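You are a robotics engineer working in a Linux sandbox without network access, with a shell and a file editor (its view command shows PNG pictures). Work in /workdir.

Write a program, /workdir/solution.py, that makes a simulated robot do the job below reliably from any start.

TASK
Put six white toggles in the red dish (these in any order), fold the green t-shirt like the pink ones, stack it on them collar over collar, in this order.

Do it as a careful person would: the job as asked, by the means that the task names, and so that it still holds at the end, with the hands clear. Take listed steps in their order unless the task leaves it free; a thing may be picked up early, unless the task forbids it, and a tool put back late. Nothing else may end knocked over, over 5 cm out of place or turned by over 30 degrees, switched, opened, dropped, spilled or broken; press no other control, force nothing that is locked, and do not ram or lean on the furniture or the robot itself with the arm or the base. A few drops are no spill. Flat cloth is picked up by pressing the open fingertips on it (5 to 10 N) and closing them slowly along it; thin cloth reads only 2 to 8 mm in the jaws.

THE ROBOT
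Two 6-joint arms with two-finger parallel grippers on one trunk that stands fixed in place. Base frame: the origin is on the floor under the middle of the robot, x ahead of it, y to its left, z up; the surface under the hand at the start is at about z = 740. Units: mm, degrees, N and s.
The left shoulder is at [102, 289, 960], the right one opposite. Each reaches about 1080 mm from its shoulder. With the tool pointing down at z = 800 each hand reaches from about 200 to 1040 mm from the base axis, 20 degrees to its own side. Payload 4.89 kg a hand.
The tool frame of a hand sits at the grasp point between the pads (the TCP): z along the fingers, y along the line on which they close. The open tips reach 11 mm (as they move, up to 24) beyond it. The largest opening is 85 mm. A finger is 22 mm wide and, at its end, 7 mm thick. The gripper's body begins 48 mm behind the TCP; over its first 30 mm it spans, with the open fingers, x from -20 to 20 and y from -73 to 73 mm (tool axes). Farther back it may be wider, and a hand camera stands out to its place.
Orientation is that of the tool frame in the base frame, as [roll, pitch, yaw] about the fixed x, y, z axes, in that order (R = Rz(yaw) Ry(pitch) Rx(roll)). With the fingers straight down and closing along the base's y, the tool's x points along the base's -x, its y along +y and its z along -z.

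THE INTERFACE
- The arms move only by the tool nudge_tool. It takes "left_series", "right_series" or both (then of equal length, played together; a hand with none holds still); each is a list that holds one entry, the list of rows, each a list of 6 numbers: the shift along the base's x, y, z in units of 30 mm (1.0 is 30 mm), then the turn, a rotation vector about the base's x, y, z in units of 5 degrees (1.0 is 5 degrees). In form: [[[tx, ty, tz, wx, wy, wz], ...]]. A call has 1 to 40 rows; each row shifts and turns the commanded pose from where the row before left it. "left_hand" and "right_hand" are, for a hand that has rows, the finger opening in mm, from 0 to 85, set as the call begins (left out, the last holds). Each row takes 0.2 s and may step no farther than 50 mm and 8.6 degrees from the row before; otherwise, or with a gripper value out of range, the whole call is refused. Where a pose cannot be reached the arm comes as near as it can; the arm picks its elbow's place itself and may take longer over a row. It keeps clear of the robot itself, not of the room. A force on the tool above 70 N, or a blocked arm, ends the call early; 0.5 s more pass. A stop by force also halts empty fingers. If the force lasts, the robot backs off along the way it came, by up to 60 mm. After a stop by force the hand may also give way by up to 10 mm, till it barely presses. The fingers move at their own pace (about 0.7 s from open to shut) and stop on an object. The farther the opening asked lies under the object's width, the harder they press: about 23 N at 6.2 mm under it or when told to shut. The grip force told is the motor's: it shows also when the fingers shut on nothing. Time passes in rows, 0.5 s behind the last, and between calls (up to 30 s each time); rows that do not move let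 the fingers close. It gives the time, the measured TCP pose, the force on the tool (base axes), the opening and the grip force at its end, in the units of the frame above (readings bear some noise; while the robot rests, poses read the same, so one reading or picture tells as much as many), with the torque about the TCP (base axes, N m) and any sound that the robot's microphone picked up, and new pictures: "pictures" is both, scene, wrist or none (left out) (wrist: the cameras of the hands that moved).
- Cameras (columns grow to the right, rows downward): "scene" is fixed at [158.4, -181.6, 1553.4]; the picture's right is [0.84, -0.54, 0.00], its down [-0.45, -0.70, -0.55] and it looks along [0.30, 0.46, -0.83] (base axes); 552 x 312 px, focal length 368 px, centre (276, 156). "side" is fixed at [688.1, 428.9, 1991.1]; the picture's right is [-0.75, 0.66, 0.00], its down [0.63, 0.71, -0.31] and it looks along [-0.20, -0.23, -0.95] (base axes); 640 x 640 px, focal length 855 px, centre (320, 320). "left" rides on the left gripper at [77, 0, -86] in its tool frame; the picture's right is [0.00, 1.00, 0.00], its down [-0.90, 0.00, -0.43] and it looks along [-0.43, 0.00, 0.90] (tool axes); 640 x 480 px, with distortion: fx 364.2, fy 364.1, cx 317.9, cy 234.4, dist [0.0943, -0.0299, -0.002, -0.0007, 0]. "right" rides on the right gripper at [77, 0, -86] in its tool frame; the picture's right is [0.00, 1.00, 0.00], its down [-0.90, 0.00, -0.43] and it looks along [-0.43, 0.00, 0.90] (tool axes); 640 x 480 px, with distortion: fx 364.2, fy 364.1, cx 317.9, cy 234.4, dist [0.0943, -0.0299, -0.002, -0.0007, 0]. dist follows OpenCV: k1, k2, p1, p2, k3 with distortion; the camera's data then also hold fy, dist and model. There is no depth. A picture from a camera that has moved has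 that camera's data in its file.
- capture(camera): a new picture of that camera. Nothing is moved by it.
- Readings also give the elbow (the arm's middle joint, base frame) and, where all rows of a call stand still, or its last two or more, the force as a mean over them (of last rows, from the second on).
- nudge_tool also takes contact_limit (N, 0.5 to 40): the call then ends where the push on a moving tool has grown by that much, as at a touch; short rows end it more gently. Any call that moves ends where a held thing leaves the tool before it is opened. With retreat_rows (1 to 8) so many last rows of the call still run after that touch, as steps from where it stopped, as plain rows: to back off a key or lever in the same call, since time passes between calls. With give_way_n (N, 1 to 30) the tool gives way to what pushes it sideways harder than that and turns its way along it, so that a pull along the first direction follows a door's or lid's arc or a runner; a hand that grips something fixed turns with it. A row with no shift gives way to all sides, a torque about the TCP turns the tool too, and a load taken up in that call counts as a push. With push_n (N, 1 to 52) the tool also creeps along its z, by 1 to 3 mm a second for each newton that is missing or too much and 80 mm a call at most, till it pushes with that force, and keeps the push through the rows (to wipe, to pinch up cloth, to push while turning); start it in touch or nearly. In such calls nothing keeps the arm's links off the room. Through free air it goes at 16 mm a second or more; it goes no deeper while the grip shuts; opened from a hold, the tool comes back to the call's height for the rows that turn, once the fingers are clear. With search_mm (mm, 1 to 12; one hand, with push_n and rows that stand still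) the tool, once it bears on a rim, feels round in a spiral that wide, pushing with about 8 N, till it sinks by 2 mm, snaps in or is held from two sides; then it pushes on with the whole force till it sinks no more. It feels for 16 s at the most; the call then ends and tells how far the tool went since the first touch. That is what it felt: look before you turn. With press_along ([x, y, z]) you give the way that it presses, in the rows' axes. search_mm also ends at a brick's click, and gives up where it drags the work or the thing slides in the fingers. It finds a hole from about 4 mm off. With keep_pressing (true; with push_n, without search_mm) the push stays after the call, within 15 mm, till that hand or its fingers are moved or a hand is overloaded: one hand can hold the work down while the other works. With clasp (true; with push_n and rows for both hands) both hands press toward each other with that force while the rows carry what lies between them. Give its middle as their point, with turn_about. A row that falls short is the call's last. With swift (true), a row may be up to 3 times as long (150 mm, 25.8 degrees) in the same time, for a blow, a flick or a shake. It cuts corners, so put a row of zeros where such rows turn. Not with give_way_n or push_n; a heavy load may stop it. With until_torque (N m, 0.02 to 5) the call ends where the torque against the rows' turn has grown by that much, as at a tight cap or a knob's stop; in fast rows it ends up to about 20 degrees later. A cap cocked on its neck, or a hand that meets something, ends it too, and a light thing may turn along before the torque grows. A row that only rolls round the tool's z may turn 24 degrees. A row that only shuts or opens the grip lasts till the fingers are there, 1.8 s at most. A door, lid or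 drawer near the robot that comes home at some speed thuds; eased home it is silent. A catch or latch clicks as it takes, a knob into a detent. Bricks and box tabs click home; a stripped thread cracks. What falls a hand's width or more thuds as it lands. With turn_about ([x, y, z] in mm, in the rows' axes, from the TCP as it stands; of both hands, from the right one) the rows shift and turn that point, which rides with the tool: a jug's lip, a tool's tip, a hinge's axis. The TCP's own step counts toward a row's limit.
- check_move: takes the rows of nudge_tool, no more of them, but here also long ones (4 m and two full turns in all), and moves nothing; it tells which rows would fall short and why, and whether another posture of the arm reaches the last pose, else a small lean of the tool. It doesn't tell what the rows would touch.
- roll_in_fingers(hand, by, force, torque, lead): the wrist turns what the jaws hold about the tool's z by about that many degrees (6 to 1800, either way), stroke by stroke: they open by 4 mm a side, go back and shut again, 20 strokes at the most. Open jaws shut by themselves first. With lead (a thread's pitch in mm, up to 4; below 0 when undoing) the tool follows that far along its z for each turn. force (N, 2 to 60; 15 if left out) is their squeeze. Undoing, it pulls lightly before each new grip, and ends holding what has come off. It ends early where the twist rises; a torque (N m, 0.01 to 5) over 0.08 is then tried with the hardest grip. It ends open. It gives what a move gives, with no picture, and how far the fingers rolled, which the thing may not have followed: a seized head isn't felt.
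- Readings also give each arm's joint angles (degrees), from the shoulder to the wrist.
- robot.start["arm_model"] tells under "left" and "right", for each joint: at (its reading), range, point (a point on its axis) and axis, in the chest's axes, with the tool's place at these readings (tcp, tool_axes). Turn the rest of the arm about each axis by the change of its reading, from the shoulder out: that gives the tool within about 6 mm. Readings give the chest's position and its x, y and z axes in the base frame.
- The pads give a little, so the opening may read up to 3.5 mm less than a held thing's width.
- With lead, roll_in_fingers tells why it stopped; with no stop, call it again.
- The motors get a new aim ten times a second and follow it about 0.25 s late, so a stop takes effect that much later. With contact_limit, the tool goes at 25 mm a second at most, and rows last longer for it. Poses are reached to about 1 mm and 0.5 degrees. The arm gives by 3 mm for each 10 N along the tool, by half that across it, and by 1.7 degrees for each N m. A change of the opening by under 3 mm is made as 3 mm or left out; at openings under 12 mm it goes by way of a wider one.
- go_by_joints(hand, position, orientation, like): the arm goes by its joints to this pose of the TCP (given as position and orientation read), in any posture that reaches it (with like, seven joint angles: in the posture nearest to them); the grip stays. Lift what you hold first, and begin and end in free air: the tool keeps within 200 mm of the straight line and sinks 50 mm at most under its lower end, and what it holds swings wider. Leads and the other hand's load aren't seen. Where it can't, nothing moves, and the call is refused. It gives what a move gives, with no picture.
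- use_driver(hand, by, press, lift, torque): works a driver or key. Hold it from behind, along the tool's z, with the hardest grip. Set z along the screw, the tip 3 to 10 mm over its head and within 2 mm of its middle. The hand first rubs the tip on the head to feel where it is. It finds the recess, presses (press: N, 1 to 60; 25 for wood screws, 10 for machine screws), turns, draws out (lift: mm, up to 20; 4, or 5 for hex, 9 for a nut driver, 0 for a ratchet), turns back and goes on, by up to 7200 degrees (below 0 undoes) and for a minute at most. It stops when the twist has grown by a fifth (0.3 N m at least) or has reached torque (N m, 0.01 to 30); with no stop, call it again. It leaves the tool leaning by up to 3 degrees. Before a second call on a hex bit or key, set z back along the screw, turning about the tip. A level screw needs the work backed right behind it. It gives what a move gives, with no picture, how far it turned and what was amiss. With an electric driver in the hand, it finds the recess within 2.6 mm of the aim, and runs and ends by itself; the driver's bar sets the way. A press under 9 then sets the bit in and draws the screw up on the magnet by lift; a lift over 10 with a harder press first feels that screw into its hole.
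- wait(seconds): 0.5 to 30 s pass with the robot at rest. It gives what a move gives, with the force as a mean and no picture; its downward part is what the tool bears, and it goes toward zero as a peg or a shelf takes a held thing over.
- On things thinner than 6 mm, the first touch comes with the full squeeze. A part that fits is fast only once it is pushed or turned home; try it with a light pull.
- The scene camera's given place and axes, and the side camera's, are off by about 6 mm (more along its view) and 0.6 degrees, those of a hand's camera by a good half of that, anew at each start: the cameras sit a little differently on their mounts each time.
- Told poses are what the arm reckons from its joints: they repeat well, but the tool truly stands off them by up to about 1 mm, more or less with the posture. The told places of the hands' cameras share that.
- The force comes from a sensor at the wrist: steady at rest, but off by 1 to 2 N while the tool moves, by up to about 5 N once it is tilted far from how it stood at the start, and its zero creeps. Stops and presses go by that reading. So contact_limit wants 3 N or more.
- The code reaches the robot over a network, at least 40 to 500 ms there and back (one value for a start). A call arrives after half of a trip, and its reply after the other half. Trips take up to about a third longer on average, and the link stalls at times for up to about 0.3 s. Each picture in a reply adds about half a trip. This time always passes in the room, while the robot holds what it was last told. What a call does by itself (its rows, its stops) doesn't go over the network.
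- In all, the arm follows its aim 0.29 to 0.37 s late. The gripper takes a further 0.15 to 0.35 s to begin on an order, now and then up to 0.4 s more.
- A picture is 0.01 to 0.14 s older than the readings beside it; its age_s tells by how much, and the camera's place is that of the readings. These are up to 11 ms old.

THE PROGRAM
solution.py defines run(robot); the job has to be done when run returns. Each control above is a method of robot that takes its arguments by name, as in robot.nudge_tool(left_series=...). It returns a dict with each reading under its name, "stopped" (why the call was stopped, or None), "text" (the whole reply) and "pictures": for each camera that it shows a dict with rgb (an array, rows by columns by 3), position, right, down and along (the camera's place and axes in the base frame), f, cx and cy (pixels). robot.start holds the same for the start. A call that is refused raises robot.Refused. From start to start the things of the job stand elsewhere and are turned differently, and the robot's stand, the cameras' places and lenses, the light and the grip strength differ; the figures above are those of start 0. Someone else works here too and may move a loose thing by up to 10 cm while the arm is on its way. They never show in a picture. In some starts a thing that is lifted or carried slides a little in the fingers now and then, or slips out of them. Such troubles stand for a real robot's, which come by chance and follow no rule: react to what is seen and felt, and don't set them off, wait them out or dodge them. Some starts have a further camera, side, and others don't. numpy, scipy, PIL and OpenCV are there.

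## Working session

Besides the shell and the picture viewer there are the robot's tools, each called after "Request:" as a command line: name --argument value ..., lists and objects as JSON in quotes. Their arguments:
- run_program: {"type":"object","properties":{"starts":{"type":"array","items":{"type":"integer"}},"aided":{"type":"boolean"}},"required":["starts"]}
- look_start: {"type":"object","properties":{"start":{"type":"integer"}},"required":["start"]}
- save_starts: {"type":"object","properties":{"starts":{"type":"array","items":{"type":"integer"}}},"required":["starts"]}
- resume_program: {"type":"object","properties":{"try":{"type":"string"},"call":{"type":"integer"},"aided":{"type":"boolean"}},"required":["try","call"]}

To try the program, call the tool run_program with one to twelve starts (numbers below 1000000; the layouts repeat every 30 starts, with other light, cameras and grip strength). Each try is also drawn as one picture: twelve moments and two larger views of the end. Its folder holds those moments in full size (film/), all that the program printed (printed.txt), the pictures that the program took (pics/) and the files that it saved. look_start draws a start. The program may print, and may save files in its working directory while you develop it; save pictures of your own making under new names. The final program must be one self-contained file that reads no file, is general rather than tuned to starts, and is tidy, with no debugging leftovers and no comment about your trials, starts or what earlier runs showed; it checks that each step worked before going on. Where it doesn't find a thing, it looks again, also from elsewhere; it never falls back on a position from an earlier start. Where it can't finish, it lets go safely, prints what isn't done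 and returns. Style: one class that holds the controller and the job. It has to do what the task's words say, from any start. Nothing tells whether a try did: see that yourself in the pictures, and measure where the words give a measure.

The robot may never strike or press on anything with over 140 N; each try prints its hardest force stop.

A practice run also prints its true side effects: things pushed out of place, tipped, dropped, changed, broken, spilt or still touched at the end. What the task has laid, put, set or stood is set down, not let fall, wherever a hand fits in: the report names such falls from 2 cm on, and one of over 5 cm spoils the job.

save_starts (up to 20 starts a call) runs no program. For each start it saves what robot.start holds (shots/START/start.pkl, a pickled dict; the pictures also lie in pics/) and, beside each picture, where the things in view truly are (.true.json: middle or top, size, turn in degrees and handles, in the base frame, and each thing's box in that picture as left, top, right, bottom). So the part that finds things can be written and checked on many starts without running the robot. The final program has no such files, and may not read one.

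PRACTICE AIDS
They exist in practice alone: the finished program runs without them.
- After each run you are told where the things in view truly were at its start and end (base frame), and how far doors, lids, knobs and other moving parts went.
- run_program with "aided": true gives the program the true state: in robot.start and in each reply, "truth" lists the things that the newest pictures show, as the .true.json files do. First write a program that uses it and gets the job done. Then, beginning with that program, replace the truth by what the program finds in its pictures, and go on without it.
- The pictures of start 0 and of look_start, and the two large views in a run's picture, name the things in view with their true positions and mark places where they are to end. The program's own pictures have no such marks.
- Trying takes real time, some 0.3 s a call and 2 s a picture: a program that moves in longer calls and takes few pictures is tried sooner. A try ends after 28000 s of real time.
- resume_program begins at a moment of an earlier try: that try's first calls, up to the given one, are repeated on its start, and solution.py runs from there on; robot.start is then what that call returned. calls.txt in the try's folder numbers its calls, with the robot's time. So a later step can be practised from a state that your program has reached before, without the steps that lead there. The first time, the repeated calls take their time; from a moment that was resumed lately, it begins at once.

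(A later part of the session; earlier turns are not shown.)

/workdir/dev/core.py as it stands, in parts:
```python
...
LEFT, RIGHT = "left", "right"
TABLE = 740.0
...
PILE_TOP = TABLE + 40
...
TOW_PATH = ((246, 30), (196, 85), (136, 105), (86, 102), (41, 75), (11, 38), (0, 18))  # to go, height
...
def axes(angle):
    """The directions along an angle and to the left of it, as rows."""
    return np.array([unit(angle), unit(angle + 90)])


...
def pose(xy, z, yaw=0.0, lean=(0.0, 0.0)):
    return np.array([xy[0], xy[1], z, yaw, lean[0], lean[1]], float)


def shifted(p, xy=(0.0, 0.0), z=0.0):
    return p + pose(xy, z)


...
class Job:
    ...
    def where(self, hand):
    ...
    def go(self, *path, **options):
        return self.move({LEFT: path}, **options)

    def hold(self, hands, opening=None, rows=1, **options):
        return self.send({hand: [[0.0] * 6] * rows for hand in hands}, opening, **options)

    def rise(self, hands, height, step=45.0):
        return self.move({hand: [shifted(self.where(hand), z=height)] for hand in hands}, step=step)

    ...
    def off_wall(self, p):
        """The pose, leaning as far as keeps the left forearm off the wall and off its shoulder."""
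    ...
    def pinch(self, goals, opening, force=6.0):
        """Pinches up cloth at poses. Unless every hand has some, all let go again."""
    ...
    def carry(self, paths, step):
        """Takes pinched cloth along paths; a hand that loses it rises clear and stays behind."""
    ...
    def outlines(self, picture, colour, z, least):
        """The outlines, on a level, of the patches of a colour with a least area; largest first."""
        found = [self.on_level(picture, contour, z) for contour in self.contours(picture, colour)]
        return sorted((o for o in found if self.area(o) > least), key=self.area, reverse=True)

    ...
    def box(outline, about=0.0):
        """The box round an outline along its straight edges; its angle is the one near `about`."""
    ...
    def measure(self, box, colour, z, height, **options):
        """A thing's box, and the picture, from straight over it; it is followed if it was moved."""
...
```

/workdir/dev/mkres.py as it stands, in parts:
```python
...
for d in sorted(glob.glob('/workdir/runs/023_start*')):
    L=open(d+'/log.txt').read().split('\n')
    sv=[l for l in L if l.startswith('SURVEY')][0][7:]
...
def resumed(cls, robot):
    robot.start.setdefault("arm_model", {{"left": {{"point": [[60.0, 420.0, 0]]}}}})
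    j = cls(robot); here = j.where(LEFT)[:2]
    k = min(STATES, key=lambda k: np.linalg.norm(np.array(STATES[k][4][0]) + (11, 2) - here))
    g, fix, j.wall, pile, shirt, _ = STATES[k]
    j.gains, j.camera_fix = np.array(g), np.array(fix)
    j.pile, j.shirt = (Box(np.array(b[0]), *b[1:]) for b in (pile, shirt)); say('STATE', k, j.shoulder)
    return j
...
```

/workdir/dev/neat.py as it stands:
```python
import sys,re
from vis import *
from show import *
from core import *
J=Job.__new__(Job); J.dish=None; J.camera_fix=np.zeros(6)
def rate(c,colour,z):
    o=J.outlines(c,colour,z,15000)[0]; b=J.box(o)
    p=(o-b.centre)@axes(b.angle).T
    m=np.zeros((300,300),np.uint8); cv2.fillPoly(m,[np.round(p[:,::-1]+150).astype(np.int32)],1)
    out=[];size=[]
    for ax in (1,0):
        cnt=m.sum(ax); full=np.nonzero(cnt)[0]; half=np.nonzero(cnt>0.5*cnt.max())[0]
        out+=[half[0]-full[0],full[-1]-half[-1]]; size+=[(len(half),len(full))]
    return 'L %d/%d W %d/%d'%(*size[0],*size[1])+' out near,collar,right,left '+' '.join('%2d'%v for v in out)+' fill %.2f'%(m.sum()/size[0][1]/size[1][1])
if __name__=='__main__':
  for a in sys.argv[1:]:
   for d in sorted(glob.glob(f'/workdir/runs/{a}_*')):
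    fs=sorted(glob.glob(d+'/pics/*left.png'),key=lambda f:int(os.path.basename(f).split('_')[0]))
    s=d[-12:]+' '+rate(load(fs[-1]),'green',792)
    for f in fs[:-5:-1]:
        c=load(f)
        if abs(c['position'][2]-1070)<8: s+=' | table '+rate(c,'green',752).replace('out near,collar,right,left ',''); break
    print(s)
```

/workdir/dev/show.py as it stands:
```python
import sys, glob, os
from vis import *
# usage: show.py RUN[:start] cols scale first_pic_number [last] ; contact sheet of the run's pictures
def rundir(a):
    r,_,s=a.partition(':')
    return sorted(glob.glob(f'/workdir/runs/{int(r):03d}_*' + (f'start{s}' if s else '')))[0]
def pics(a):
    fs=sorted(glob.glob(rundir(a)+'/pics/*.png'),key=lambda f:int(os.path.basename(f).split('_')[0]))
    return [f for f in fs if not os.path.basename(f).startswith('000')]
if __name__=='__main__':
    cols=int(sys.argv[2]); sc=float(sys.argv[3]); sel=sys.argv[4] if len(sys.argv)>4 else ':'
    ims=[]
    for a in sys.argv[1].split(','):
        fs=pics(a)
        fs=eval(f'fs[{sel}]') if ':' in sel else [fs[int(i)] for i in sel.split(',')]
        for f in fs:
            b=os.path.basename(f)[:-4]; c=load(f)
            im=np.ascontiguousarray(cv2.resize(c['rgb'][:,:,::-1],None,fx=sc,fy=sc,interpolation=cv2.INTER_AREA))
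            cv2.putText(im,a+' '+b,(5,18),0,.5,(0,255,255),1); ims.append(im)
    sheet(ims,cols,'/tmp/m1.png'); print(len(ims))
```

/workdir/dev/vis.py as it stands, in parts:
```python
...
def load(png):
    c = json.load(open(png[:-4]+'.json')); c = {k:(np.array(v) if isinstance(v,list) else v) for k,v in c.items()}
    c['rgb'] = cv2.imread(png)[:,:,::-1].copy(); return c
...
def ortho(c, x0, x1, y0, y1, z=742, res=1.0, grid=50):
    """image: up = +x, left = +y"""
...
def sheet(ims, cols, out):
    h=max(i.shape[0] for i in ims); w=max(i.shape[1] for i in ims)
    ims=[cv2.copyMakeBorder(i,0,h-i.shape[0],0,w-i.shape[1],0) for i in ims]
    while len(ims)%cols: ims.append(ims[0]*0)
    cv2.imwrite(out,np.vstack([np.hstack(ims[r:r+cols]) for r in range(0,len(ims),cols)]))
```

Request:
resume_program --try "023_start130" --call 156 --aided true

```text
start 130: the program ran to its end; ended at 345 s after 17 calls; force stops 0; side effects: none; picture: runs/025_start130/film.png
truly, at the start (base frame, mm): white toggle middle [355.0, 330.0, 752.0], turned -70.0 degrees; red dish middle [741.0, 510.0, 757.0], turned -22.0 degrees; white toggle middle [565.0, 260.0, 752.0], turned -160.0 degrees; white toggle middle [439.0, 265.0, 752.0], turned -12.0 degrees; white toggle middle [354.0, 193.0, 752.0], turned -103.0 degrees; white toggle middle [502.0, 334.0, 752.0], turned -114.0 degrees; white toggle middle [495.0, 190.0, 752.0], turned -50.0 degrees; green t-shirt middle [495.0, 260.0, 742.0], its own corners (two of the hem, then the upper outer ends) [[290.0, 109.0, 742.0], [290.0, 411.0, 743.0], [596.0, 490.0, 743.0], [596.0, 30.0, 743.0]], the middle of its top edge [675.0, 260.0, 742.0], 100% lying open; folded pink t-shirt middle [401.0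, 593.0, 770.0], turned -87.0 degrees; folded pink t-shirt middle [397.0, 585.0, 750.0], turned -89.0 degrees; brown mailer left lid wing middle [580.0, -140.0, 741.0], turned to 0.0 degrees (shut 90.0, open 0.0); brown mailer left back ear middle [492.0, -130.0, 741.0], turned to 0.0 degrees (shut 90.0, open 0.0); brown mailer left inner wall middle [405.0, -51.0, 741.0], turned to 0.0 degrees (shut 90.0, open 0.0); brown mailer left wall top middle [405.0, -85.0, 741.0], turned to 0.0 degrees (shut 90.0, open 0.0); brown mailer left outer wall middle [405.0, -120.0, 741.0], turned to -0.0 degrees (shut 90.0, open 0.0); brown mailer lid middle [579.0, -240.0, 741.0], turned to -0.0 degrees (shut 90.0, open 0.0)
truly, at the end (base frame, mm): white toggle middle [691.0, 503.0, 753.0], turned -25.0 degrees; red dish middle [741.0, 510.0, 757.0], turned -22.0 degrees; white toggle middle [708.0, 550.0, 753.0], turned -25.0 degrees; white toggle middle [775.0, 472.0, 753.0], turned -18.0 degrees; white toggle middle [793.0, 518.0, 753.0], turned -18.0 degrees; white toggle middle [733.0, 487.0, 753.0], turned -22.0 degrees; white toggle middle [750.0, 531.0, 753.0], turned -22.0 degrees; green t-shirt middle [393.0, 598.0, 793.0], its own corners (two of the hem, then the upper outer ends) [[482.0, 647.0, 797.0], [491.0, 558.0, 791.0], [410.0, 603.0, 786.0], [424.0, 574.0, 794.0]], the middle of its top edge [482.0, 618.0, 797.0], 29% lying open; folded pink t-shirt middle [401.0, 593.0, 770.0], turned -87.0 degrees; folded pink t-shirt middle [397.0, 585.0, 750.0], turned -89.0 degrees; brown mailer right outer wall middle [405.0, -360.0, 741.0], turned to -0.0 degrees (shut 90.0, open 0.0); brown mailer right wall top middle [405.0, -395.0, 741.0], turned to 0.0 degrees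 (shut 90.0, open 0.0); brown mailer right back ear middle [492.0, -350.0, 741.0], turned to 0.0 degrees (shut 90.0, open 0.0); brown mailer middle [405.0, -240.0, 741.0], turned -90.0 degrees; brown mailer right inner wall middle [405.0, -429.0, 741.0], turned to 0.0 degrees (shut 90.0, open 0.0); brown mailer right front ear middle [318.0, -350.0, 741.0], turned to -0.0 degrees (shut 90.0, open 0.0)
truly, parts that move: brown mailer left lid wing turns from 90 (shut) to 0 (open) degrees: 0 at the start, 0 to 0 on the way, 0 at the end; brown mailer left back ear turns from 90 (shut) to 0 (open) degrees: 0 at the start, 0 to 0 on the way, 0 at the end; brown mailer left inner wall turns from 90 (shut) to 0 (open) degrees: 0 at the start, 0 to 0 on the way, 0 at the end; brown mailer left wall top turns from 90 (shut) to 0 (open) degrees: 0 at the start, 0 to 0 on the way, 0 at the end; brown mailer left outer wall turns from 90 (shut) to 0 (open) degrees: -0 at the start, -0 to -0 on the way, -0 at the end; brown mailer lid turns from 90 (shut) to 0 (open) degrees: -0 at the start, -0 to -0 on the way, -0 at the end; brown mailer right outer wall turns from 90 (shut) to 0 (open) degrees: -0 at the start, -0 to -0 on the way, -0 at the end; brown mailer right wall top turns from 90 (shut) to 0 (open) degrees: 0 at the start, 0 to 0 on the way, 0 at the end
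```

```bash
cd /workdir/dev; ls /workdir/runs | tail -3; python neat.py 024 025; python show.py 24,25 4 0.7 :
```

```text
023_start137
024_start130
025_start130
024_start130 L 180/195 W 174/192 out near,collar,right,left  5 10  1 17 fill 0.85
025_start130 L 179/191 W 191/208 out near,collar,right,left  2 10  2 15 fill 0.87
15
```

View /tmp/m1.png

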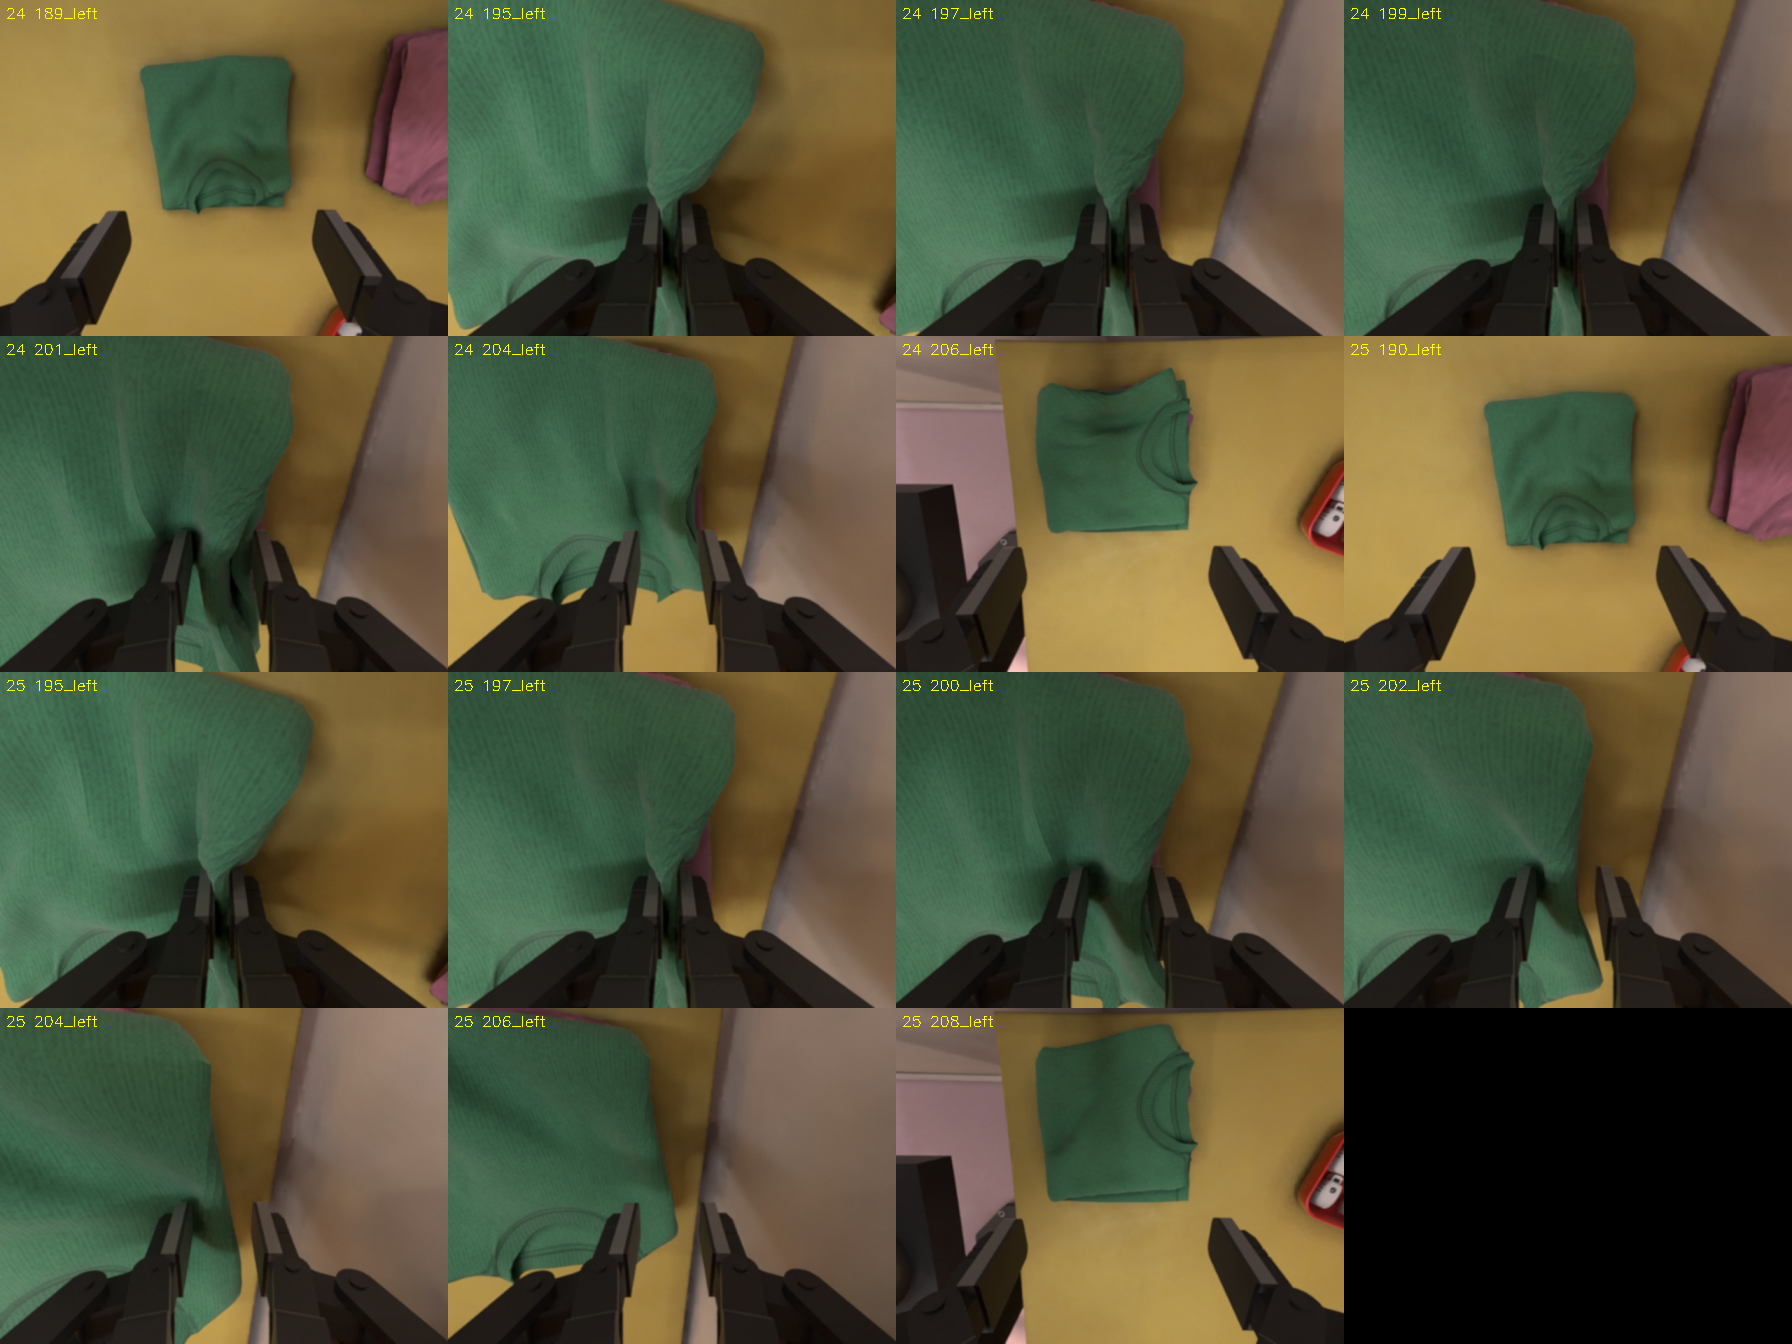

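```bash
cd /workdir/dev; cat > r1.py <<'E'
class Watch(DevJob):
    def tow(self):
        packet, pile = self.shirt, self.pile
        up, ahead = axes(pile.angle)
        xy = packet.centre + (packet.width / 2 - BITE + OPENING / 2) * ahead + ALONG * up
        if not self.pinch({LEFT: pose(xy, TABLE + 6, packet.angle, -LEAN * ahead)}, OPENING, 8.0):
            return False
        end = pile.centre + (packet.width / 2 - LEAD) * ahead + ALONG * up
        path = [self.off_wall(pose(end - to_go * ahead, PILE_TOP + min(height, packet.width - 82), pile.angle + YAW))
                for to_go, height in TOW_PATH]
        self.carry({LEFT: path}, 14)
        if MODE == 0:
            self.go(shifted(self.where(LEFT), z=-22), step=3, contact_limit=3)
            self.hold([LEFT], 30)
        if MODE == 1:
            self.hold([LEFT], 30)
            self.go(self.off_wall(shifted(self.where(LEFT), 20 * ahead)), step=5)
        if MODE == 2:
            self.hold([LEFT], 60)
        self.rise([LEFT], 60, step=10)
BITE, OPENING, LEAN, LEAD, MODE, ALONG, YAW = 42, 56, 7, 27, 0, 0, 0
def run(robot):
    j = resumed(Watch, robot)
    j.tow()
    j.measure(j.pile, "green", PILE_TOP + 10, 370)
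E
python mkres.py r1.py "ALONG=28"
```

```text
(no output)
```

Request:
resume_program --try "023_start130" --call 156 --aided true

```text
start 130: the program ran to its end; ended at 337 s after 10 calls; force stops 0; side effects: none; picture: runs/026_start130/film.png
truly, at the start (base frame, mm): white toggle middle [355.0, 330.0, 752.0], turned -70.0 degrees; red dish middle [741.0, 510.0, 757.0], turned -22.0 degrees; white toggle middle [565.0, 260.0, 752.0], turned -160.0 degrees; white toggle middle [439.0, 265.0, 752.0], turned -12.0 degrees; white toggle middle [354.0, 193.0, 752.0], turned -103.0 degrees; white toggle middle [502.0, 334.0, 752.0], turned -114.0 degrees; white toggle middle [495.0, 190.0, 752.0], turned -50.0 degrees; green t-shirt middle [495.0, 260.0, 742.0], its own corners (two of the hem, then the upper outer ends) [[290.0, 109.0, 742.0], [290.0, 411.0, 743.0], [596.0, 490.0, 743.0], [596.0, 30.0, 743.0]], the middle of its top edge [675.0, 260.0, 742.0], 100% lying open; folded pink t-shirt middle [401.0, 593.0, 770.0], turned -87.0 degrees; folded pink t-shirt middle [397.0, 585.0, 750.0], turned -89.0 degrees; brown mailer left lid wing middle [580.0, -140.0, 741.0], turned to 0.0 degrees (shut 90.0, open 0.0); brown mailer left back ear middle [492.0, -130.0, 741.0], turned to 0.0 degrees (shut 90.0, open 0.0); brown mailer left inner wall middle [405.0, -51.0, 741.0], turned to 0.0 degrees (shut 90.0, open 0.0); brown mailer left wall top middle [405.0, -85.0, 741.0], turned to 0.0 degrees (shut 90.0, open 0.0); brown mailer left outer wall middle [405.0, -120.0, 741.0], turned to -0.0 degrees (shut 90.0, open 0.0); brown mailer lid middle [579.0, -240.0, 741.0], turned to -0.0 degrees (shut 90.0, open 0.0)
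truly, at the end (base frame, mm): white toggle middle [691.0, 503.0, 753.0], turned -25.0 degrees; red dish middle [741.0, 510.0, 757.0], turned -22.0 degrees; white toggle middle [708.0, 550.0, 753.0], turned -25.0 degrees; white toggle middle [775.0, 472.0, 753.0], turned -18.0 degrees; white toggle middle [793.0, 518.0, 753.0], turned -18.0 degrees; white toggle middle [733.0, 487.0, 753.0], turned -22.0 degrees; white toggle middle [750.0, 531.0, 753.0], turned -22.0 degrees; green t-shirt middle [403.0, 587.0, 794.0], its own corners (two of the hem, then the upper outer ends) [[482.0, 636.0, 796.0], [504.0, 570.0, 791.0], [418.0, 600.0, 790.0], [435.0, 562.0, 793.0]], the middle of its top edge [483.0, 615.0, 786.0], 27% lying open; folded pink t-shirt middle [401.0, 593.0, 770.0], turned -87.0 degrees; folded pink t-shirt middle [397.0, 585.0, 750.0], turned -89.0 degrees; brown mailer right outer wall middle [405.0, -360.0, 741.0], turned to -0.0 degrees (shut 90.0, open 0.0); brown mailer right wall top middle [405.0, -395.0, 741.0], turned to 0.0 degrees (shut 90.0, open 0.0); brown mailer right back ear middle [492.0, -350.0, 741.0], turned to 0.0 degrees (shut 90.0, open 0.0); brown mailer middle [405.0, -240.0, 741.0], turned -90.0 degrees; brown mailer right inner wall middle [405.0, -429.0, 741.0], turned to 0.0 degrees (shut 90.0, open 0.0); brown mailer right front ear middle [318.0, -350.0, 741.0], turned to -0.0 degrees (shut 90.0, open 0.0)
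truly, parts that move: brown mailer left lid wing turns from 90 (shut) to 0 (open) degrees: 0 at the start, 0 to 0 on the way, 0 at the end; brown mailer left back ear turns from 90 (shut) to 0 (open) degrees: 0 at the start, 0 to 0 on the way, 0 at the end; brown mailer left inner wall turns from 90 (shut) to 0 (open) degrees: 0 at the start, 0 to 0 on the way, 0 at the end; brown mailer left wall top turns from 90 (shut) to 0 (open) degrees: 0 at the start, 0 to 0 on the way, 0 at the end; brown mailer left outer wall turns from 90 (shut) to 0 (open) degrees: -0 at the start, -0 to -0 on the way, -0 at the end; brown mailer lid turns from 90 (shut) to 0 (open) degrees: -0 at the start, -0 to -0 on the way, -0 at the end; brown mailer right outer wall turns from 90 (shut) to 0 (open) degrees: -0 at the start, -0 to -0 on the way, -0 at the end; brown mailer right wall top turns from 90 (shut) to 0 (open) degrees: 0 at the start, 0 to 0 on the way, 0 at the end
```

```bash
cd /workdir/dev; python mkres.py r1.py "BITE,OPENING,LEAD=30,44,20"
```

```text
(no output)
```

Request:
resume_program --try "023_start130" --call 156 --aided true

```text
start 130: the program ran to its end; ended at 336 s after 9 calls; force stops 0; side effects: none; picture: runs/027_start130/film.png
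truly, at the start (base frame, mm): white toggle middle [355.0, 330.0, 752.0], turned -70.0 degrees; red dish middle [741.0, 510.0, 757.0], turned -22.0 degrees; white toggle middle [565.0, 260.0, 752.0], turned -160.0 degrees; white toggle middle [439.0, 265.0, 752.0], turned -12.0 degrees; white toggle middle [354.0, 193.0, 752.0], turned -103.0 degrees; white toggle middle [502.0, 334.0, 752.0], turned -114.0 degrees; white toggle middle [495.0, 190.0, 752.0], turned -50.0 degrees; green t-shirt middle [495.0, 260.0, 742.0], its own corners (two of the hem, then the upper outer ends) [[290.0, 109.0, 742.0], [290.0, 411.0, 743.0], [596.0, 490.0, 743.0], [596.0, 30.0, 743.0]], the middle of its top edge [675.0, 260.0, 742.0], 100% lying open; folded pink t-shirt middle [401.0, 593.0, 770.0], turned -87.0 degrees; folded pink t-shirt middle [397.0, 585.0, 750.0], turned -89.0 degrees; brown mailer left lid wing middle [580.0, -140.0, 741.0], turned to 0.0 degrees (shut 90.0, open 0.0); brown mailer left back ear middle [492.0, -130.0, 741.0], turned to 0.0 degrees (shut 90.0, open 0.0); brown mailer left inner wall middle [405.0, -51.0, 741.0], turned to 0.0 degrees (shut 90.0, open 0.0); brown mailer left wall top middle [405.0, -85.0, 741.0], turned to 0.0 degrees (shut 90.0, open 0.0); brown mailer left outer wall middle [405.0, -120.0, 741.0], turned to -0.0 degrees (shut 90.0, open 0.0); brown mailer lid middle [579.0, -240.0, 741.0], turned to -0.0 degrees (shut 90.0, open 0.0)
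truly, at the end (base frame, mm): white toggle middle [691.0, 503.0, 753.0], turned -25.0 degrees; red dish middle [741.0, 510.0, 757.0], turned -22.0 degrees; white toggle middle [708.0, 550.0, 753.0], turned -25.0 degrees; white toggle middle [775.0, 472.0, 753.0], turned -18.0 degrees; white toggle middle [793.0, 518.0, 753.0], turned -18.0 degrees; white toggle middle [733.0, 487.0, 753.0], turned -22.0 degrees; white toggle middle [750.0, 531.0, 753.0], turned -22.0 degrees; green t-shirt middle [389.0, 589.0, 792.0], its own corners (two of the hem, then the upper outer ends) [[480.0, 617.0, 790.0], [484.0, 551.0, 791.0], [407.0, 601.0, 786.0], [411.0, 553.0, 794.0]], the middle of its top edge [480.0, 598.0, 789.0], 28% lying open; folded pink t-shirt middle [401.0, 593.0, 770.0], turned -87.0 degrees; folded pink t-shirt middle [397.0, 585.0, 750.0], turned -89.0 degrees; brown mailer right outer wall middle [405.0, -360.0, 741.0], turned to -0.0 degrees (shut 90.0, open 0.0); brown mailer right wall top middle [405.0, -395.0, 741.0], turned to 0.0 degrees (shut 90.0, open 0.0); brown mailer right back ear middle [492.0, -350.0, 741.0], turned to 0.0 degrees (shut 90.0, open 0.0); brown mailer middle [405.0, -240.0, 741.0], turned -90.0 degrees; brown mailer right inner wall middle [405.0, -429.0, 741.0], turned to 0.0 degrees (shut 90.0, open 0.0); brown mailer right front ear middle [318.0, -350.0, 741.0], turned to -0.0 degrees (shut 90.0, open 0.0)
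truly, parts that move: brown mailer left lid wing turns from 90 (shut) to 0 (open) degrees: 0 at the start, 0 to 0 on the way, 0 at the end; brown mailer left back ear turns from 90 (shut) to 0 (open) degrees: 0 at the start, 0 to 0 on the way, 0 at the end; brown mailer left inner wall turns from 90 (shut) to 0 (open) degrees: 0 at the start, 0 to 0 on the way, 0 at the end; brown mailer left wall top turns from 90 (shut) to 0 (open) degrees: 0 at the start, 0 to 0 on the way, 0 at the end; brown mailer left outer wall turns from 90 (shut) to 0 (open) degrees: -0 at the start, -0 to -0 on the way, -0 at the end; brown mailer lid turns from 90 (shut) to 0 (open) degrees: -0 at the start, -0 to -0 on the way, -0 at the end; brown mailer right outer wall turns from 90 (shut) to 0 (open) degrees: -0 at the start, -0 to -0 on the way, -0 at the end; brown mailer right wall top turns from 90 (shut) to 0 (open) degrees: 0 at the start, 0 to 0 on the way, 0 at the end
```

```bash
cd /workdir/dev; python mkres.py r1.py "MODE=2"
```

```text
(no output)
```

Request:
resume_program --try "023_start130" --call 156 --aided true

```text
start 130: the program ran to its end; ended at 336 s after 9 calls; force stops 0; side effects: none; picture: runs/028_start130/film.png
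truly, at the start (base frame, mm): white toggle middle [355.0, 330.0, 752.0], turned -70.0 degrees; red dish middle [741.0, 510.0, 757.0], turned -22.0 degrees; white toggle middle [565.0, 260.0, 752.0], turned -160.0 degrees; white toggle middle [439.0, 265.0, 752.0], turned -12.0 degrees; white toggle middle [354.0, 193.0, 752.0], turned -103.0 degrees; white toggle middle [502.0, 334.0, 752.0], turned -114.0 degrees; white toggle middle [495.0, 190.0, 752.0], turned -50.0 degrees; green t-shirt middle [495.0, 260.0, 742.0], its own corners (two of the hem, then the upper outer ends) [[290.0, 109.0, 742.0], [290.0, 411.0, 743.0], [596.0, 490.0, 743.0], [596.0, 30.0, 743.0]], the middle of its top edge [675.0, 260.0, 742.0], 100% lying open; folded pink t-shirt middle [401.0, 593.0, 770.0], turned -87.0 degrees; folded pink t-shirt middle [397.0, 585.0, 750.0], turned -89.0 degrees; brown mailer left lid wing middle [580.0, -140.0, 741.0], turned to 0.0 degrees (shut 90.0, open 0.0); brown mailer left back ear middle [492.0, -130.0, 741.0], turned to 0.0 degrees (shut 90.0, open 0.0); brown mailer left inner wall middle [405.0, -51.0, 741.0], turned to 0.0 degrees (shut 90.0, open 0.0); brown mailer left wall top middle [405.0, -85.0, 741.0], turned to 0.0 degrees (shut 90.0, open 0.0); brown mailer left outer wall middle [405.0, -120.0, 741.0], turned to -0.0 degrees (shut 90.0, open 0.0); brown mailer lid middle [579.0, -240.0, 741.0], turned to -0.0 degrees (shut 90.0, open 0.0)
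truly, at the end (base frame, mm): white toggle middle [691.0, 503.0, 753.0], turned -25.0 degrees; red dish middle [741.0, 510.0, 757.0], turned -22.0 degrees; white toggle middle [708.0, 550.0, 753.0], turned -25.0 degrees; white toggle middle [775.0, 472.0, 753.0], turned -18.0 degrees; white toggle middle [793.0, 518.0, 753.0], turned -18.0 degrees; white toggle middle [733.0, 487.0, 753.0], turned -22.0 degrees; white toggle middle [750.0, 531.0, 753.0], turned -22.0 degrees; green t-shirt middle [393.0, 590.0, 793.0], its own corners (two of the hem, then the upper outer ends) [[482.0, 639.0, 791.0], [491.0, 558.0, 791.0], [409.0, 602.0, 786.0], [422.0, 561.0, 793.0]], the middle of its top edge [482.0, 605.0, 787.0], 28% lying open; folded pink t-shirt middle [401.0, 593.0, 770.0], turned -87.0 degrees; folded pink t-shirt middle [397.0, 585.0, 750.0], turned -89.0 degrees; brown mailer right outer wall middle [405.0, -360.0, 741.0], turned to -0.0 degrees (shut 90.0, open 0.0); brown mailer right wall top middle [405.0, -395.0, 741.0], turned to 0.0 degrees (shut 90.0, open 0.0); brown mailer right back ear middle [492.0, -350.0, 741.0], turned to 0.0 degrees (shut 90.0, open 0.0); brown mailer middle [405.0, -240.0, 741.0], turned -90.0 degrees; brown mailer right inner wall middle [405.0, -429.0, 741.0], turned to 0.0 degrees (shut 90.0, open 0.0); brown mailer right front ear middle [318.0, -350.0, 741.0], turned to -0.0 degrees (shut 90.0, open 0.0)
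truly, parts that move: brown mailer left lid wing turns from 90 (shut) to 0 (open) degrees: 0 at the start, 0 to 0 on the way, 0 at the end; brown mailer left back ear turns from 90 (shut) to 0 (open) degrees: 0 at the start, 0 to 0 on the way, 0 at the end; brown mailer left inner wall turns from 90 (shut) to 0 (open) degrees: 0 at the start, 0 to 0 on the way, 0 at the end; brown mailer left wall top turns from 90 (shut) to 0 (open) degrees: 0 at the start, 0 to 0 on the way, 0 at the end; brown mailer left outer wall turns from 90 (shut) to 0 (open) degrees: -0 at the start, -0 to -0 on the way, -0 at the end; brown mailer lid turns from 90 (shut) to 0 (open) degrees: -0 at the start, -0 to -0 on the way, -0 at the end; brown mailer right outer wall turns from 90 (shut) to 0 (open) degrees: -0 at the start, -0 to -0 on the way, -0 at the end; brown mailer right wall top turns from 90 (shut) to 0 (open) degrees: 0 at the start, 0 to 0 on the way, 0 at the end
```

```bash
cd /workdir/dev; cat > ends.py <<'E'
from neat import *
ims=[]
for a in sys.argv[1:]:
  for d in sorted(glob.glob(f'/workdir/runs/{a}*')):
    fs=sorted(glob.glob(d+'/pics/*left.png'),key=lambda f:int(os.path.basename(f).split('_')[0]))
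    c=load(fs[-1]); b=J.box(J.outlines(c,'green',792,15000)[0]); x,y=b.centre
    L=open(d+'/log.txt').read()
    print(d[-12:],rate(c,'green',792),re.findall(r"MEAS green (.*)",L)[-1:],re.findall(r"'top_z': ([0-9.]*)",L)[-1:],re.findall(r"3 0 \{'push_n': 8.*w (.*)",L))
    im=ortho(c,x-130,x+130,y-130,y+130,792,0.85,0); cv2.putText(im,d[-12:],(5,295),0,.5,(255,255,0)); ims.append(im)
sheet(ims,min(6,len(ims)),'/tmp/m1.png')
E
python ends.py 024 025 026 027 028
```

```text
024_start130 L 180/195 W 174/192 out near,collar,right,left  5 10  1 17 fill 0.85 ['[[396.1, 591.3], 1.5, 190.3, 188.9]'] ['824.0'] ['6.2 33.0 ']
025_start130 L 179/191 W 191/208 out near,collar,right,left  2 10  2 15 fill 0.87 ['[[398.6, 600.3], 2.2, 186.1, 206.4]'] ['819.0'] ['6.2 32.9 ']
026_start130 L 178/190 W 175/181 out near,collar,right,left  3  9  2  4 fill 0.90 ['[[408.9, 584.7], 9.2, 184.6, 178.8]'] ['824.0'] ['6.2 32.9 ']
027_start130 L 182/195 W 177/189 out near,collar,right,left  4  9  1 11 fill 0.88 ['[[393.0, 590.0], -1.5, 190.9, 187.8]'] ['816.0'] ['5.5 32.6 ']
028_start130 L 180/195 W 175/190 out near,collar,right,left  5 10  2 13 fill 0.86 ['[[397.2, 590.8], 2.5, 189.9, 188.2]'] ['822.0'] ['6.2 32.5 ']
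```

View /tmp/m1.png

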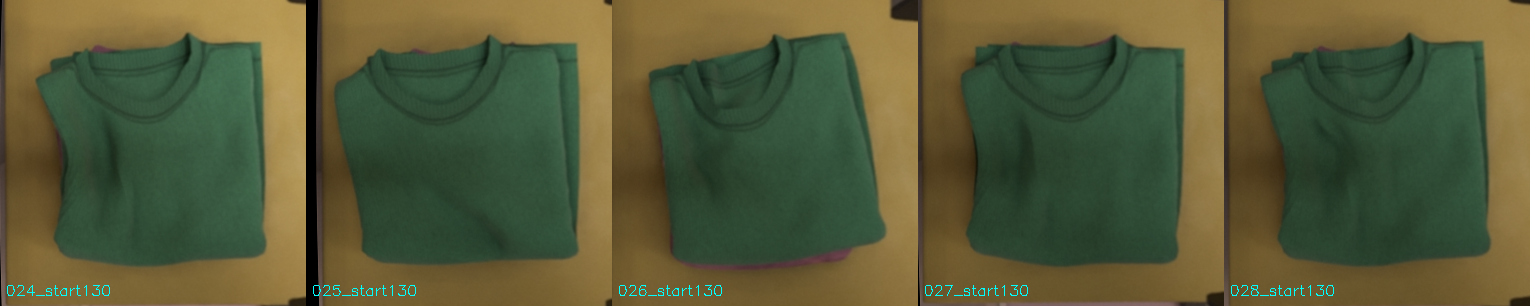

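```bash
cd /workdir/dev; python mkres.py r1.py "BITE,OPENING,LEAD,ALONG=34,48,22,24"
```

```text
(no output)
```

Request:
resume_program --try "023_start130" --call 156 --aided true

```text
start 130: the program ran to its end; ended at 336 s after 9 calls; force stops 0; side effects: none; picture: runs/029_start130/film.png
truly, at the start (base frame, mm): white toggle middle [355.0, 330.0, 752.0], turned -70.0 degrees; red dish middle [741.0, 510.0, 757.0], turned -22.0 degrees; white toggle middle [565.0, 260.0, 752.0], turned -160.0 degrees; white toggle middle [439.0, 265.0, 752.0], turned -12.0 degrees; white toggle middle [354.0, 193.0, 752.0], turned -103.0 degrees; white toggle middle [502.0, 334.0, 752.0], turned -114.0 degrees; white toggle middle [495.0, 190.0, 752.0], turned -50.0 degrees; green t-shirt middle [495.0, 260.0, 742.0], its own corners (two of the hem, then the upper outer ends) [[290.0, 109.0, 742.0], [290.0, 411.0, 743.0], [596.0, 490.0, 743.0], [596.0, 30.0, 743.0]], the middle of its top edge [675.0, 260.0, 742.0], 100% lying open; folded pink t-shirt middle [401.0, 593.0, 770.0], turned -87.0 degrees; folded pink t-shirt middle [397.0, 585.0, 750.0], turned -89.0 degrees; brown mailer left lid wing middle [580.0, -140.0, 741.0], turned to 0.0 degrees (shut 90.0, open 0.0); brown mailer left back ear middle [492.0, -130.0, 741.0], turned to 0.0 degrees (shut 90.0, open 0.0); brown mailer left inner wall middle [405.0, -51.0, 741.0], turned to 0.0 degrees (shut 90.0, open 0.0); brown mailer left wall top middle [405.0, -85.0, 741.0], turned to 0.0 degrees (shut 90.0, open 0.0); brown mailer left outer wall middle [405.0, -120.0, 741.0], turned to -0.0 degrees (shut 90.0, open 0.0); brown mailer lid middle [579.0, -240.0, 741.0], turned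 to -0.0 degrees (shut 90.0, open 0.0)
truly, at the end (base frame, mm): white toggle middle [691.0, 503.0, 753.0], turned -25.0 degrees; red dish middle [741.0, 510.0, 757.0], turned -22.0 degrees; white toggle middle [708.0, 550.0, 753.0], turned -25.0 degrees; white toggle middle [775.0, 472.0, 753.0], turned -18.0 degrees; white toggle middle [793.0, 518.0, 753.0], turned -18.0 degrees; white toggle middle [733.0, 487.0, 753.0], turned -22.0 degrees; white toggle middle [750.0, 531.0, 753.0], turned -22.0 degrees; green t-shirt middle [403.0, 585.0, 792.0], its own corners (two of the hem, then the upper outer ends) [[488.0, 632.0, 790.0], [505.0, 566.0, 791.0], [419.0, 601.0, 786.0], [435.0, 554.0, 794.0]], the middle of its top edge [490.0, 609.0, 787.0], 28% lying open; folded pink t-shirt middle [401.0, 593.0, 770.0], turned -87.0 degrees; folded pink t-shirt middle [397.0, 585.0, 750.0], turned -89.0 degrees; brown mailer right outer wall middle [405.0, -360.0, 741.0], turned to -0.0 degrees (shut 90.0, open 0.0); brown mailer right wall top middle [405.0, -395.0, 741.0], turned to 0.0 degrees (shut 90.0, open 0.0); brown mailer right back ear middle [492.0, -350.0, 741.0], turned to 0.0 degrees (shut 90.0, open 0.0); brown mailer middle [405.0, -240.0, 741.0], turned -90.0 degrees; brown mailer right inner wall middle [405.0, -429.0, 741.0], turned to 0.0 degrees (shut 90.0, open 0.0); brown mailer right front ear middle [318.0, -350.0, 741.0], turned to -0.0 degrees (shut 90.0, open 0.0)
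truly, parts that move: brown mailer left lid wing turns from 90 (shut) to 0 (open) degrees: 0 at the start, 0 to 0 on the way, 0 at the end; brown mailer left back ear turns from 90 (shut) to 0 (open) degrees: 0 at the start, 0 to 0 on the way, 0 at the end; brown mailer left inner wall turns from 90 (shut) to 0 (open) degrees: 0 at the start, 0 to 0 on the way, 0 at the end; brown mailer left wall top turns from 90 (shut) to 0 (open) degrees: 0 at the start, 0 to 0 on the way, 0 at the end; brown mailer left outer wall turns from 90 (shut) to 0 (open) degrees: -0 at the start, -0 to -0 on the way, -0 at the end; brown mailer lid turns from 90 (shut) to 0 (open) degrees: -0 at the start, -0 to -0 on the way, -0 at the end; brown mailer right outer wall turns from 90 (shut) to 0 (open) degrees: -0 at the start, -0 to -0 on the way, -0 at the end; brown mailer right wall top turns from 90 (shut) to 0 (open) degrees: 0 at the start, 0 to 0 on the way, 0 at the end
```

```bash
cd /workdir/dev; python mkres.py r1.py "BITE,OPENING,LEAD,ALONG,YAW=34,48,22,34,-8"
```

```text
(no output)
```

Request:
resume_program --try "023_start130" --call 156 --aided true

```text
start 130: the program ran to its end; ended at 338 s after 11 calls; force stops 0; side effects: none; picture: runs/030_start130/film.png
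truly, at the start (base frame, mm): white toggle middle [355.0, 330.0, 752.0], turned -70.0 degrees; red dish middle [741.0, 510.0, 757.0], turned -22.0 degrees; white toggle middle [565.0, 260.0, 752.0], turned -160.0 degrees; white toggle middle [439.0, 265.0, 752.0], turned -12.0 degrees; white toggle middle [354.0, 193.0, 752.0], turned -103.0 degrees; white toggle middle [502.0, 334.0, 752.0], turned -114.0 degrees; white toggle middle [495.0, 190.0, 752.0], turned -50.0 degrees; green t-shirt middle [495.0, 260.0, 742.0], its own corners (two of the hem, then the upper outer ends) [[290.0, 109.0, 742.0], [290.0, 411.0, 743.0], [596.0, 490.0, 743.0], [596.0, 30.0, 743.0]], the middle of its top edge [675.0, 260.0, 742.0], 100% lying open; folded pink t-shirt middle [401.0, 593.0, 770.0], turned -87.0 degrees; folded pink t-shirt middle [397.0, 585.0, 750.0], turned -89.0 degrees; brown mailer left lid wing middle [580.0, -140.0, 741.0], turned to 0.0 degrees (shut 90.0, open 0.0); brown mailer left back ear middle [492.0, -130.0, 741.0], turned to 0.0 degrees (shut 90.0, open 0.0); brown mailer left inner wall middle [405.0, -51.0, 741.0], turned to 0.0 degrees (shut 90.0, open 0.0); brown mailer left wall top middle [405.0, -85.0, 741.0], turned to 0.0 degrees (shut 90.0, open 0.0); brown mailer left outer wall middle [405.0, -120.0, 741.0], turned to -0.0 degrees (shut 90.0, open 0.0); brown mailer lid middle [579.0, -240.0, 741.0], turned to -0.0 degrees (shut 90.0, open 0.0)
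truly, at the end (base frame, mm): white toggle middle [691.0, 503.0, 753.0], turned -25.0 degrees; red dish middle [741.0, 510.0, 757.0], turned -22.0 degrees; white toggle middle [708.0, 550.0, 753.0], turned -25.0 degrees; white toggle middle [775.0, 472.0, 753.0], turned -18.0 degrees; white toggle middle [793.0, 518.0, 753.0], turned -18.0 degrees; white toggle middle [733.0, 487.0, 753.0], turned -22.0 degrees; white toggle middle [750.0, 531.0, 753.0], turned -22.0 degrees; green t-shirt middle [405.0, 585.0, 793.0], its own corners (two of the hem, then the upper outer ends) [[487.0, 634.0, 790.0], [508.0, 570.0, 790.0], [420.0, 602.0, 786.0], [436.0, 557.0, 794.0]], the middle of its top edge [490.0, 611.0, 787.0], 27% lying open; folded pink t-shirt middle [401.0, 593.0, 770.0], turned -87.0 degrees; folded pink t-shirt middle [397.0, 585.0, 750.0], turned -89.0 degrees; brown mailer right outer wall middle [405.0, -360.0, 741.0], turned to -0.0 degrees (shut 90.0, open 0.0); brown mailer right wall top middle [405.0, -395.0, 741.0], turned to 0.0 degrees (shut 90.0, open 0.0); brown mailer right back ear middle [492.0, -350.0, 741.0], turned to 0.0 degrees (shut 90.0, open 0.0); brown mailer middle [405.0, -240.0, 741.0], turned -90.0 degrees; brown mailer right inner wall middle [405.0, -429.0, 741.0], turned to 0.0 degrees (shut 90.0, open 0.0); brown mailer right front ear middle [318.0, -350.0, 741.0], turned to -0.0 degrees (shut 90.0, open 0.0)
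truly, parts that move: brown mailer left lid wing turns from 90 (shut) to 0 (open) degrees: 0 at the start, 0 to 0 on the way, 0 at the end; brown mailer left back ear turns from 90 (shut) to 0 (open) degrees: 0 at the start, 0 to 0 on the way, 0 at the end; brown mailer left inner wall turns from 90 (shut) to 0 (open) degrees: 0 at the start, 0 to 0 on the way, 0 at the end; brown mailer left wall top turns from 90 (shut) to 0 (open) degrees: 0 at the start, 0 to 0 on the way, 0 at the end; brown mailer left outer wall turns from 90 (shut) to 0 (open) degrees: -0 at the start, -0 to -0 on the way, -0 at the end; brown mailer lid turns from 90 (shut) to 0 (open) degrees: -0 at the start, -0 to -0 on the way, -0 at the end; brown mailer right outer wall turns from 90 (shut) to 0 (open) degrees: -0 at the start, -0 to -0 on the way, -0 at the end; brown mailer right wall top turns from 90 (shut) to 0 (open) degrees: 0 at the start, 0 to 0 on the way, 0 at the end
```

```bash
cd /workdir/dev; python ends.py 029 030
```

```text
029_start130 L 181/194 W 173/182 out near,collar,right,left  5  8  1  8 fill 0.90 ['[[408.4, 584.8], 9.8, 189.7, 180.8]'] ['819.0'] ['5.1 32.5 ']
030_start130 L 181/192 W 175/181 out near,collar,right,left  4  7  1  5 fill 0.90 ['[[410.9, 584.0], 11.2, 186.7, 178.8]'] ['819.0'] ['5.1 32.5 ']
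```

View /tmp/m1.png

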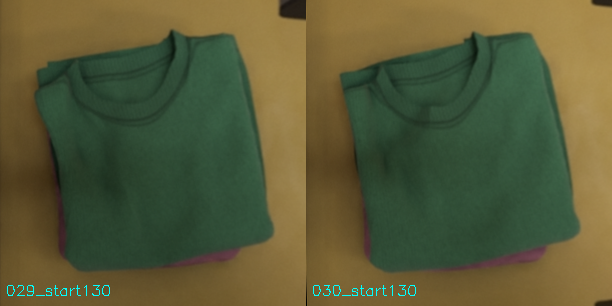

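```bash
cd /workdir/dev; python mkres.py r1.py "BITE,OPENING,LEAD,ALONG,YAW=34,48,20,20,-14"
```

```text
(no output)
```

Request:
resume_program --try "023_start130" --call 156 --aided true

```text
start 130: the program ran to its end; ended at 336 s after 9 calls; force stops 0; side effects: none; picture: runs/031_start130/film.png
truly, at the start (base frame, mm): white toggle middle [355.0, 330.0, 752.0], turned -70.0 degrees; red dish middle [741.0, 510.0, 757.0], turned -22.0 degrees; white toggle middle [565.0, 260.0, 752.0], turned -160.0 degrees; white toggle middle [439.0, 265.0, 752.0], turned -12.0 degrees; white toggle middle [354.0, 193.0, 752.0], turned -103.0 degrees; white toggle middle [502.0, 334.0, 752.0], turned -114.0 degrees; white toggle middle [495.0, 190.0, 752.0], turned -50.0 degrees; green t-shirt middle [495.0, 260.0, 742.0], its own corners (two of the hem, then the upper outer ends) [[290.0, 109.0, 742.0], [290.0, 411.0, 743.0], [596.0, 490.0, 743.0], [596.0, 30.0, 743.0]], the middle of its top edge [675.0, 260.0, 742.0], 100% lying open; folded pink t-shirt middle [401.0, 593.0, 770.0], turned -87.0 degrees; folded pink t-shirt middle [397.0, 585.0, 750.0], turned -89.0 degrees; brown mailer left lid wing middle [580.0, -140.0, 741.0], turned to 0.0 degrees (shut 90.0, open 0.0); brown mailer left back ear middle [492.0, -130.0, 741.0], turned to 0.0 degrees (shut 90.0, open 0.0); brown mailer left inner wall middle [405.0, -51.0, 741.0], turned to 0.0 degrees (shut 90.0, open 0.0); brown mailer left wall top middle [405.0, -85.0, 741.0], turned to 0.0 degrees (shut 90.0, open 0.0); brown mailer left outer wall middle [405.0, -120.0, 741.0], turned to -0.0 degrees (shut 90.0, open 0.0); brown mailer lid middle [579.0, -240.0, 741.0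], turned to -0.0 degrees (shut 90.0, open 0.0)
truly, at the end (base frame, mm): white toggle middle [691.0, 503.0, 753.0], turned -25.0 degrees; red dish middle [741.0, 510.0, 757.0], turned -22.0 degrees; white toggle middle [708.0, 550.0, 753.0], turned -25.0 degrees; white toggle middle [775.0, 472.0, 753.0], turned -18.0 degrees; white toggle middle [793.0, 518.0, 753.0], turned -18.0 degrees; white toggle middle [733.0, 487.0, 753.0], turned -22.0 degrees; white toggle middle [750.0, 531.0, 753.0], turned -22.0 degrees; green t-shirt middle [396.0, 590.0, 793.0], its own corners (two of the hem, then the upper outer ends) [[484.0, 623.0, 790.0], [496.0, 560.0, 792.0], [413.0, 604.0, 786.0], [422.0, 557.0, 794.0]], the middle of its top edge [482.0, 605.0, 786.0], 28% lying open; folded pink t-shirt middle [401.0, 593.0, 770.0], turned -87.0 degrees; folded pink t-shirt middle [397.0, 585.0, 750.0], turned -89.0 degrees; brown mailer right outer wall middle [405.0, -360.0, 741.0], turned to -0.0 degrees (shut 90.0, open 0.0); brown mailer right wall top middle [405.0, -395.0, 741.0], turned to 0.0 degrees (shut 90.0, open 0.0); brown mailer right back ear middle [492.0, -350.0, 741.0], turned to 0.0 degrees (shut 90.0, open 0.0); brown mailer middle [405.0, -240.0, 741.0], turned -90.0 degrees; brown mailer right inner wall middle [405.0, -429.0, 741.0], turned to 0.0 degrees (shut 90.0, open 0.0); brown mailer right front ear middle [318.0, -350.0, 741.0], turned to -0.0 degrees (shut 90.0, open 0.0)
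truly, parts that move: brown mailer left lid wing turns from 90 (shut) to 0 (open) degrees: 0 at the start, 0 to 0 on the way, 0 at the end; brown mailer left back ear turns from 90 (shut) to 0 (open) degrees: 0 at the start, 0 to 0 on the way, 0 at the end; brown mailer left inner wall turns from 90 (shut) to 0 (open) degrees: 0 at the start, 0 to 0 on the way, 0 at the end; brown mailer left wall top turns from 90 (shut) to 0 (open) degrees: 0 at the start, 0 to 0 on the way, 0 at the end; brown mailer left outer wall turns from 90 (shut) to 0 (open) degrees: -0 at the start, -0 to -0 on the way, -0 at the end; brown mailer lid turns from 90 (shut) to 0 (open) degrees: -0 at the start, -0 to -0 on the way, -0 at the end; brown mailer right outer wall turns from 90 (shut) to 0 (open) degrees: -0 at the start, -0 to -0 on the way, -0 at the end; brown mailer right wall top turns from 90 (shut) to 0 (open) degrees: 0 at the start, 0 to 0 on the way, 0 at the end
```

```bash
cd /workdir/dev; python mkres.py r1.py "BITE,OPENING,LEAD,ALONG,YAW=34,48,20,12,-6"
```

```text
(no output)
```

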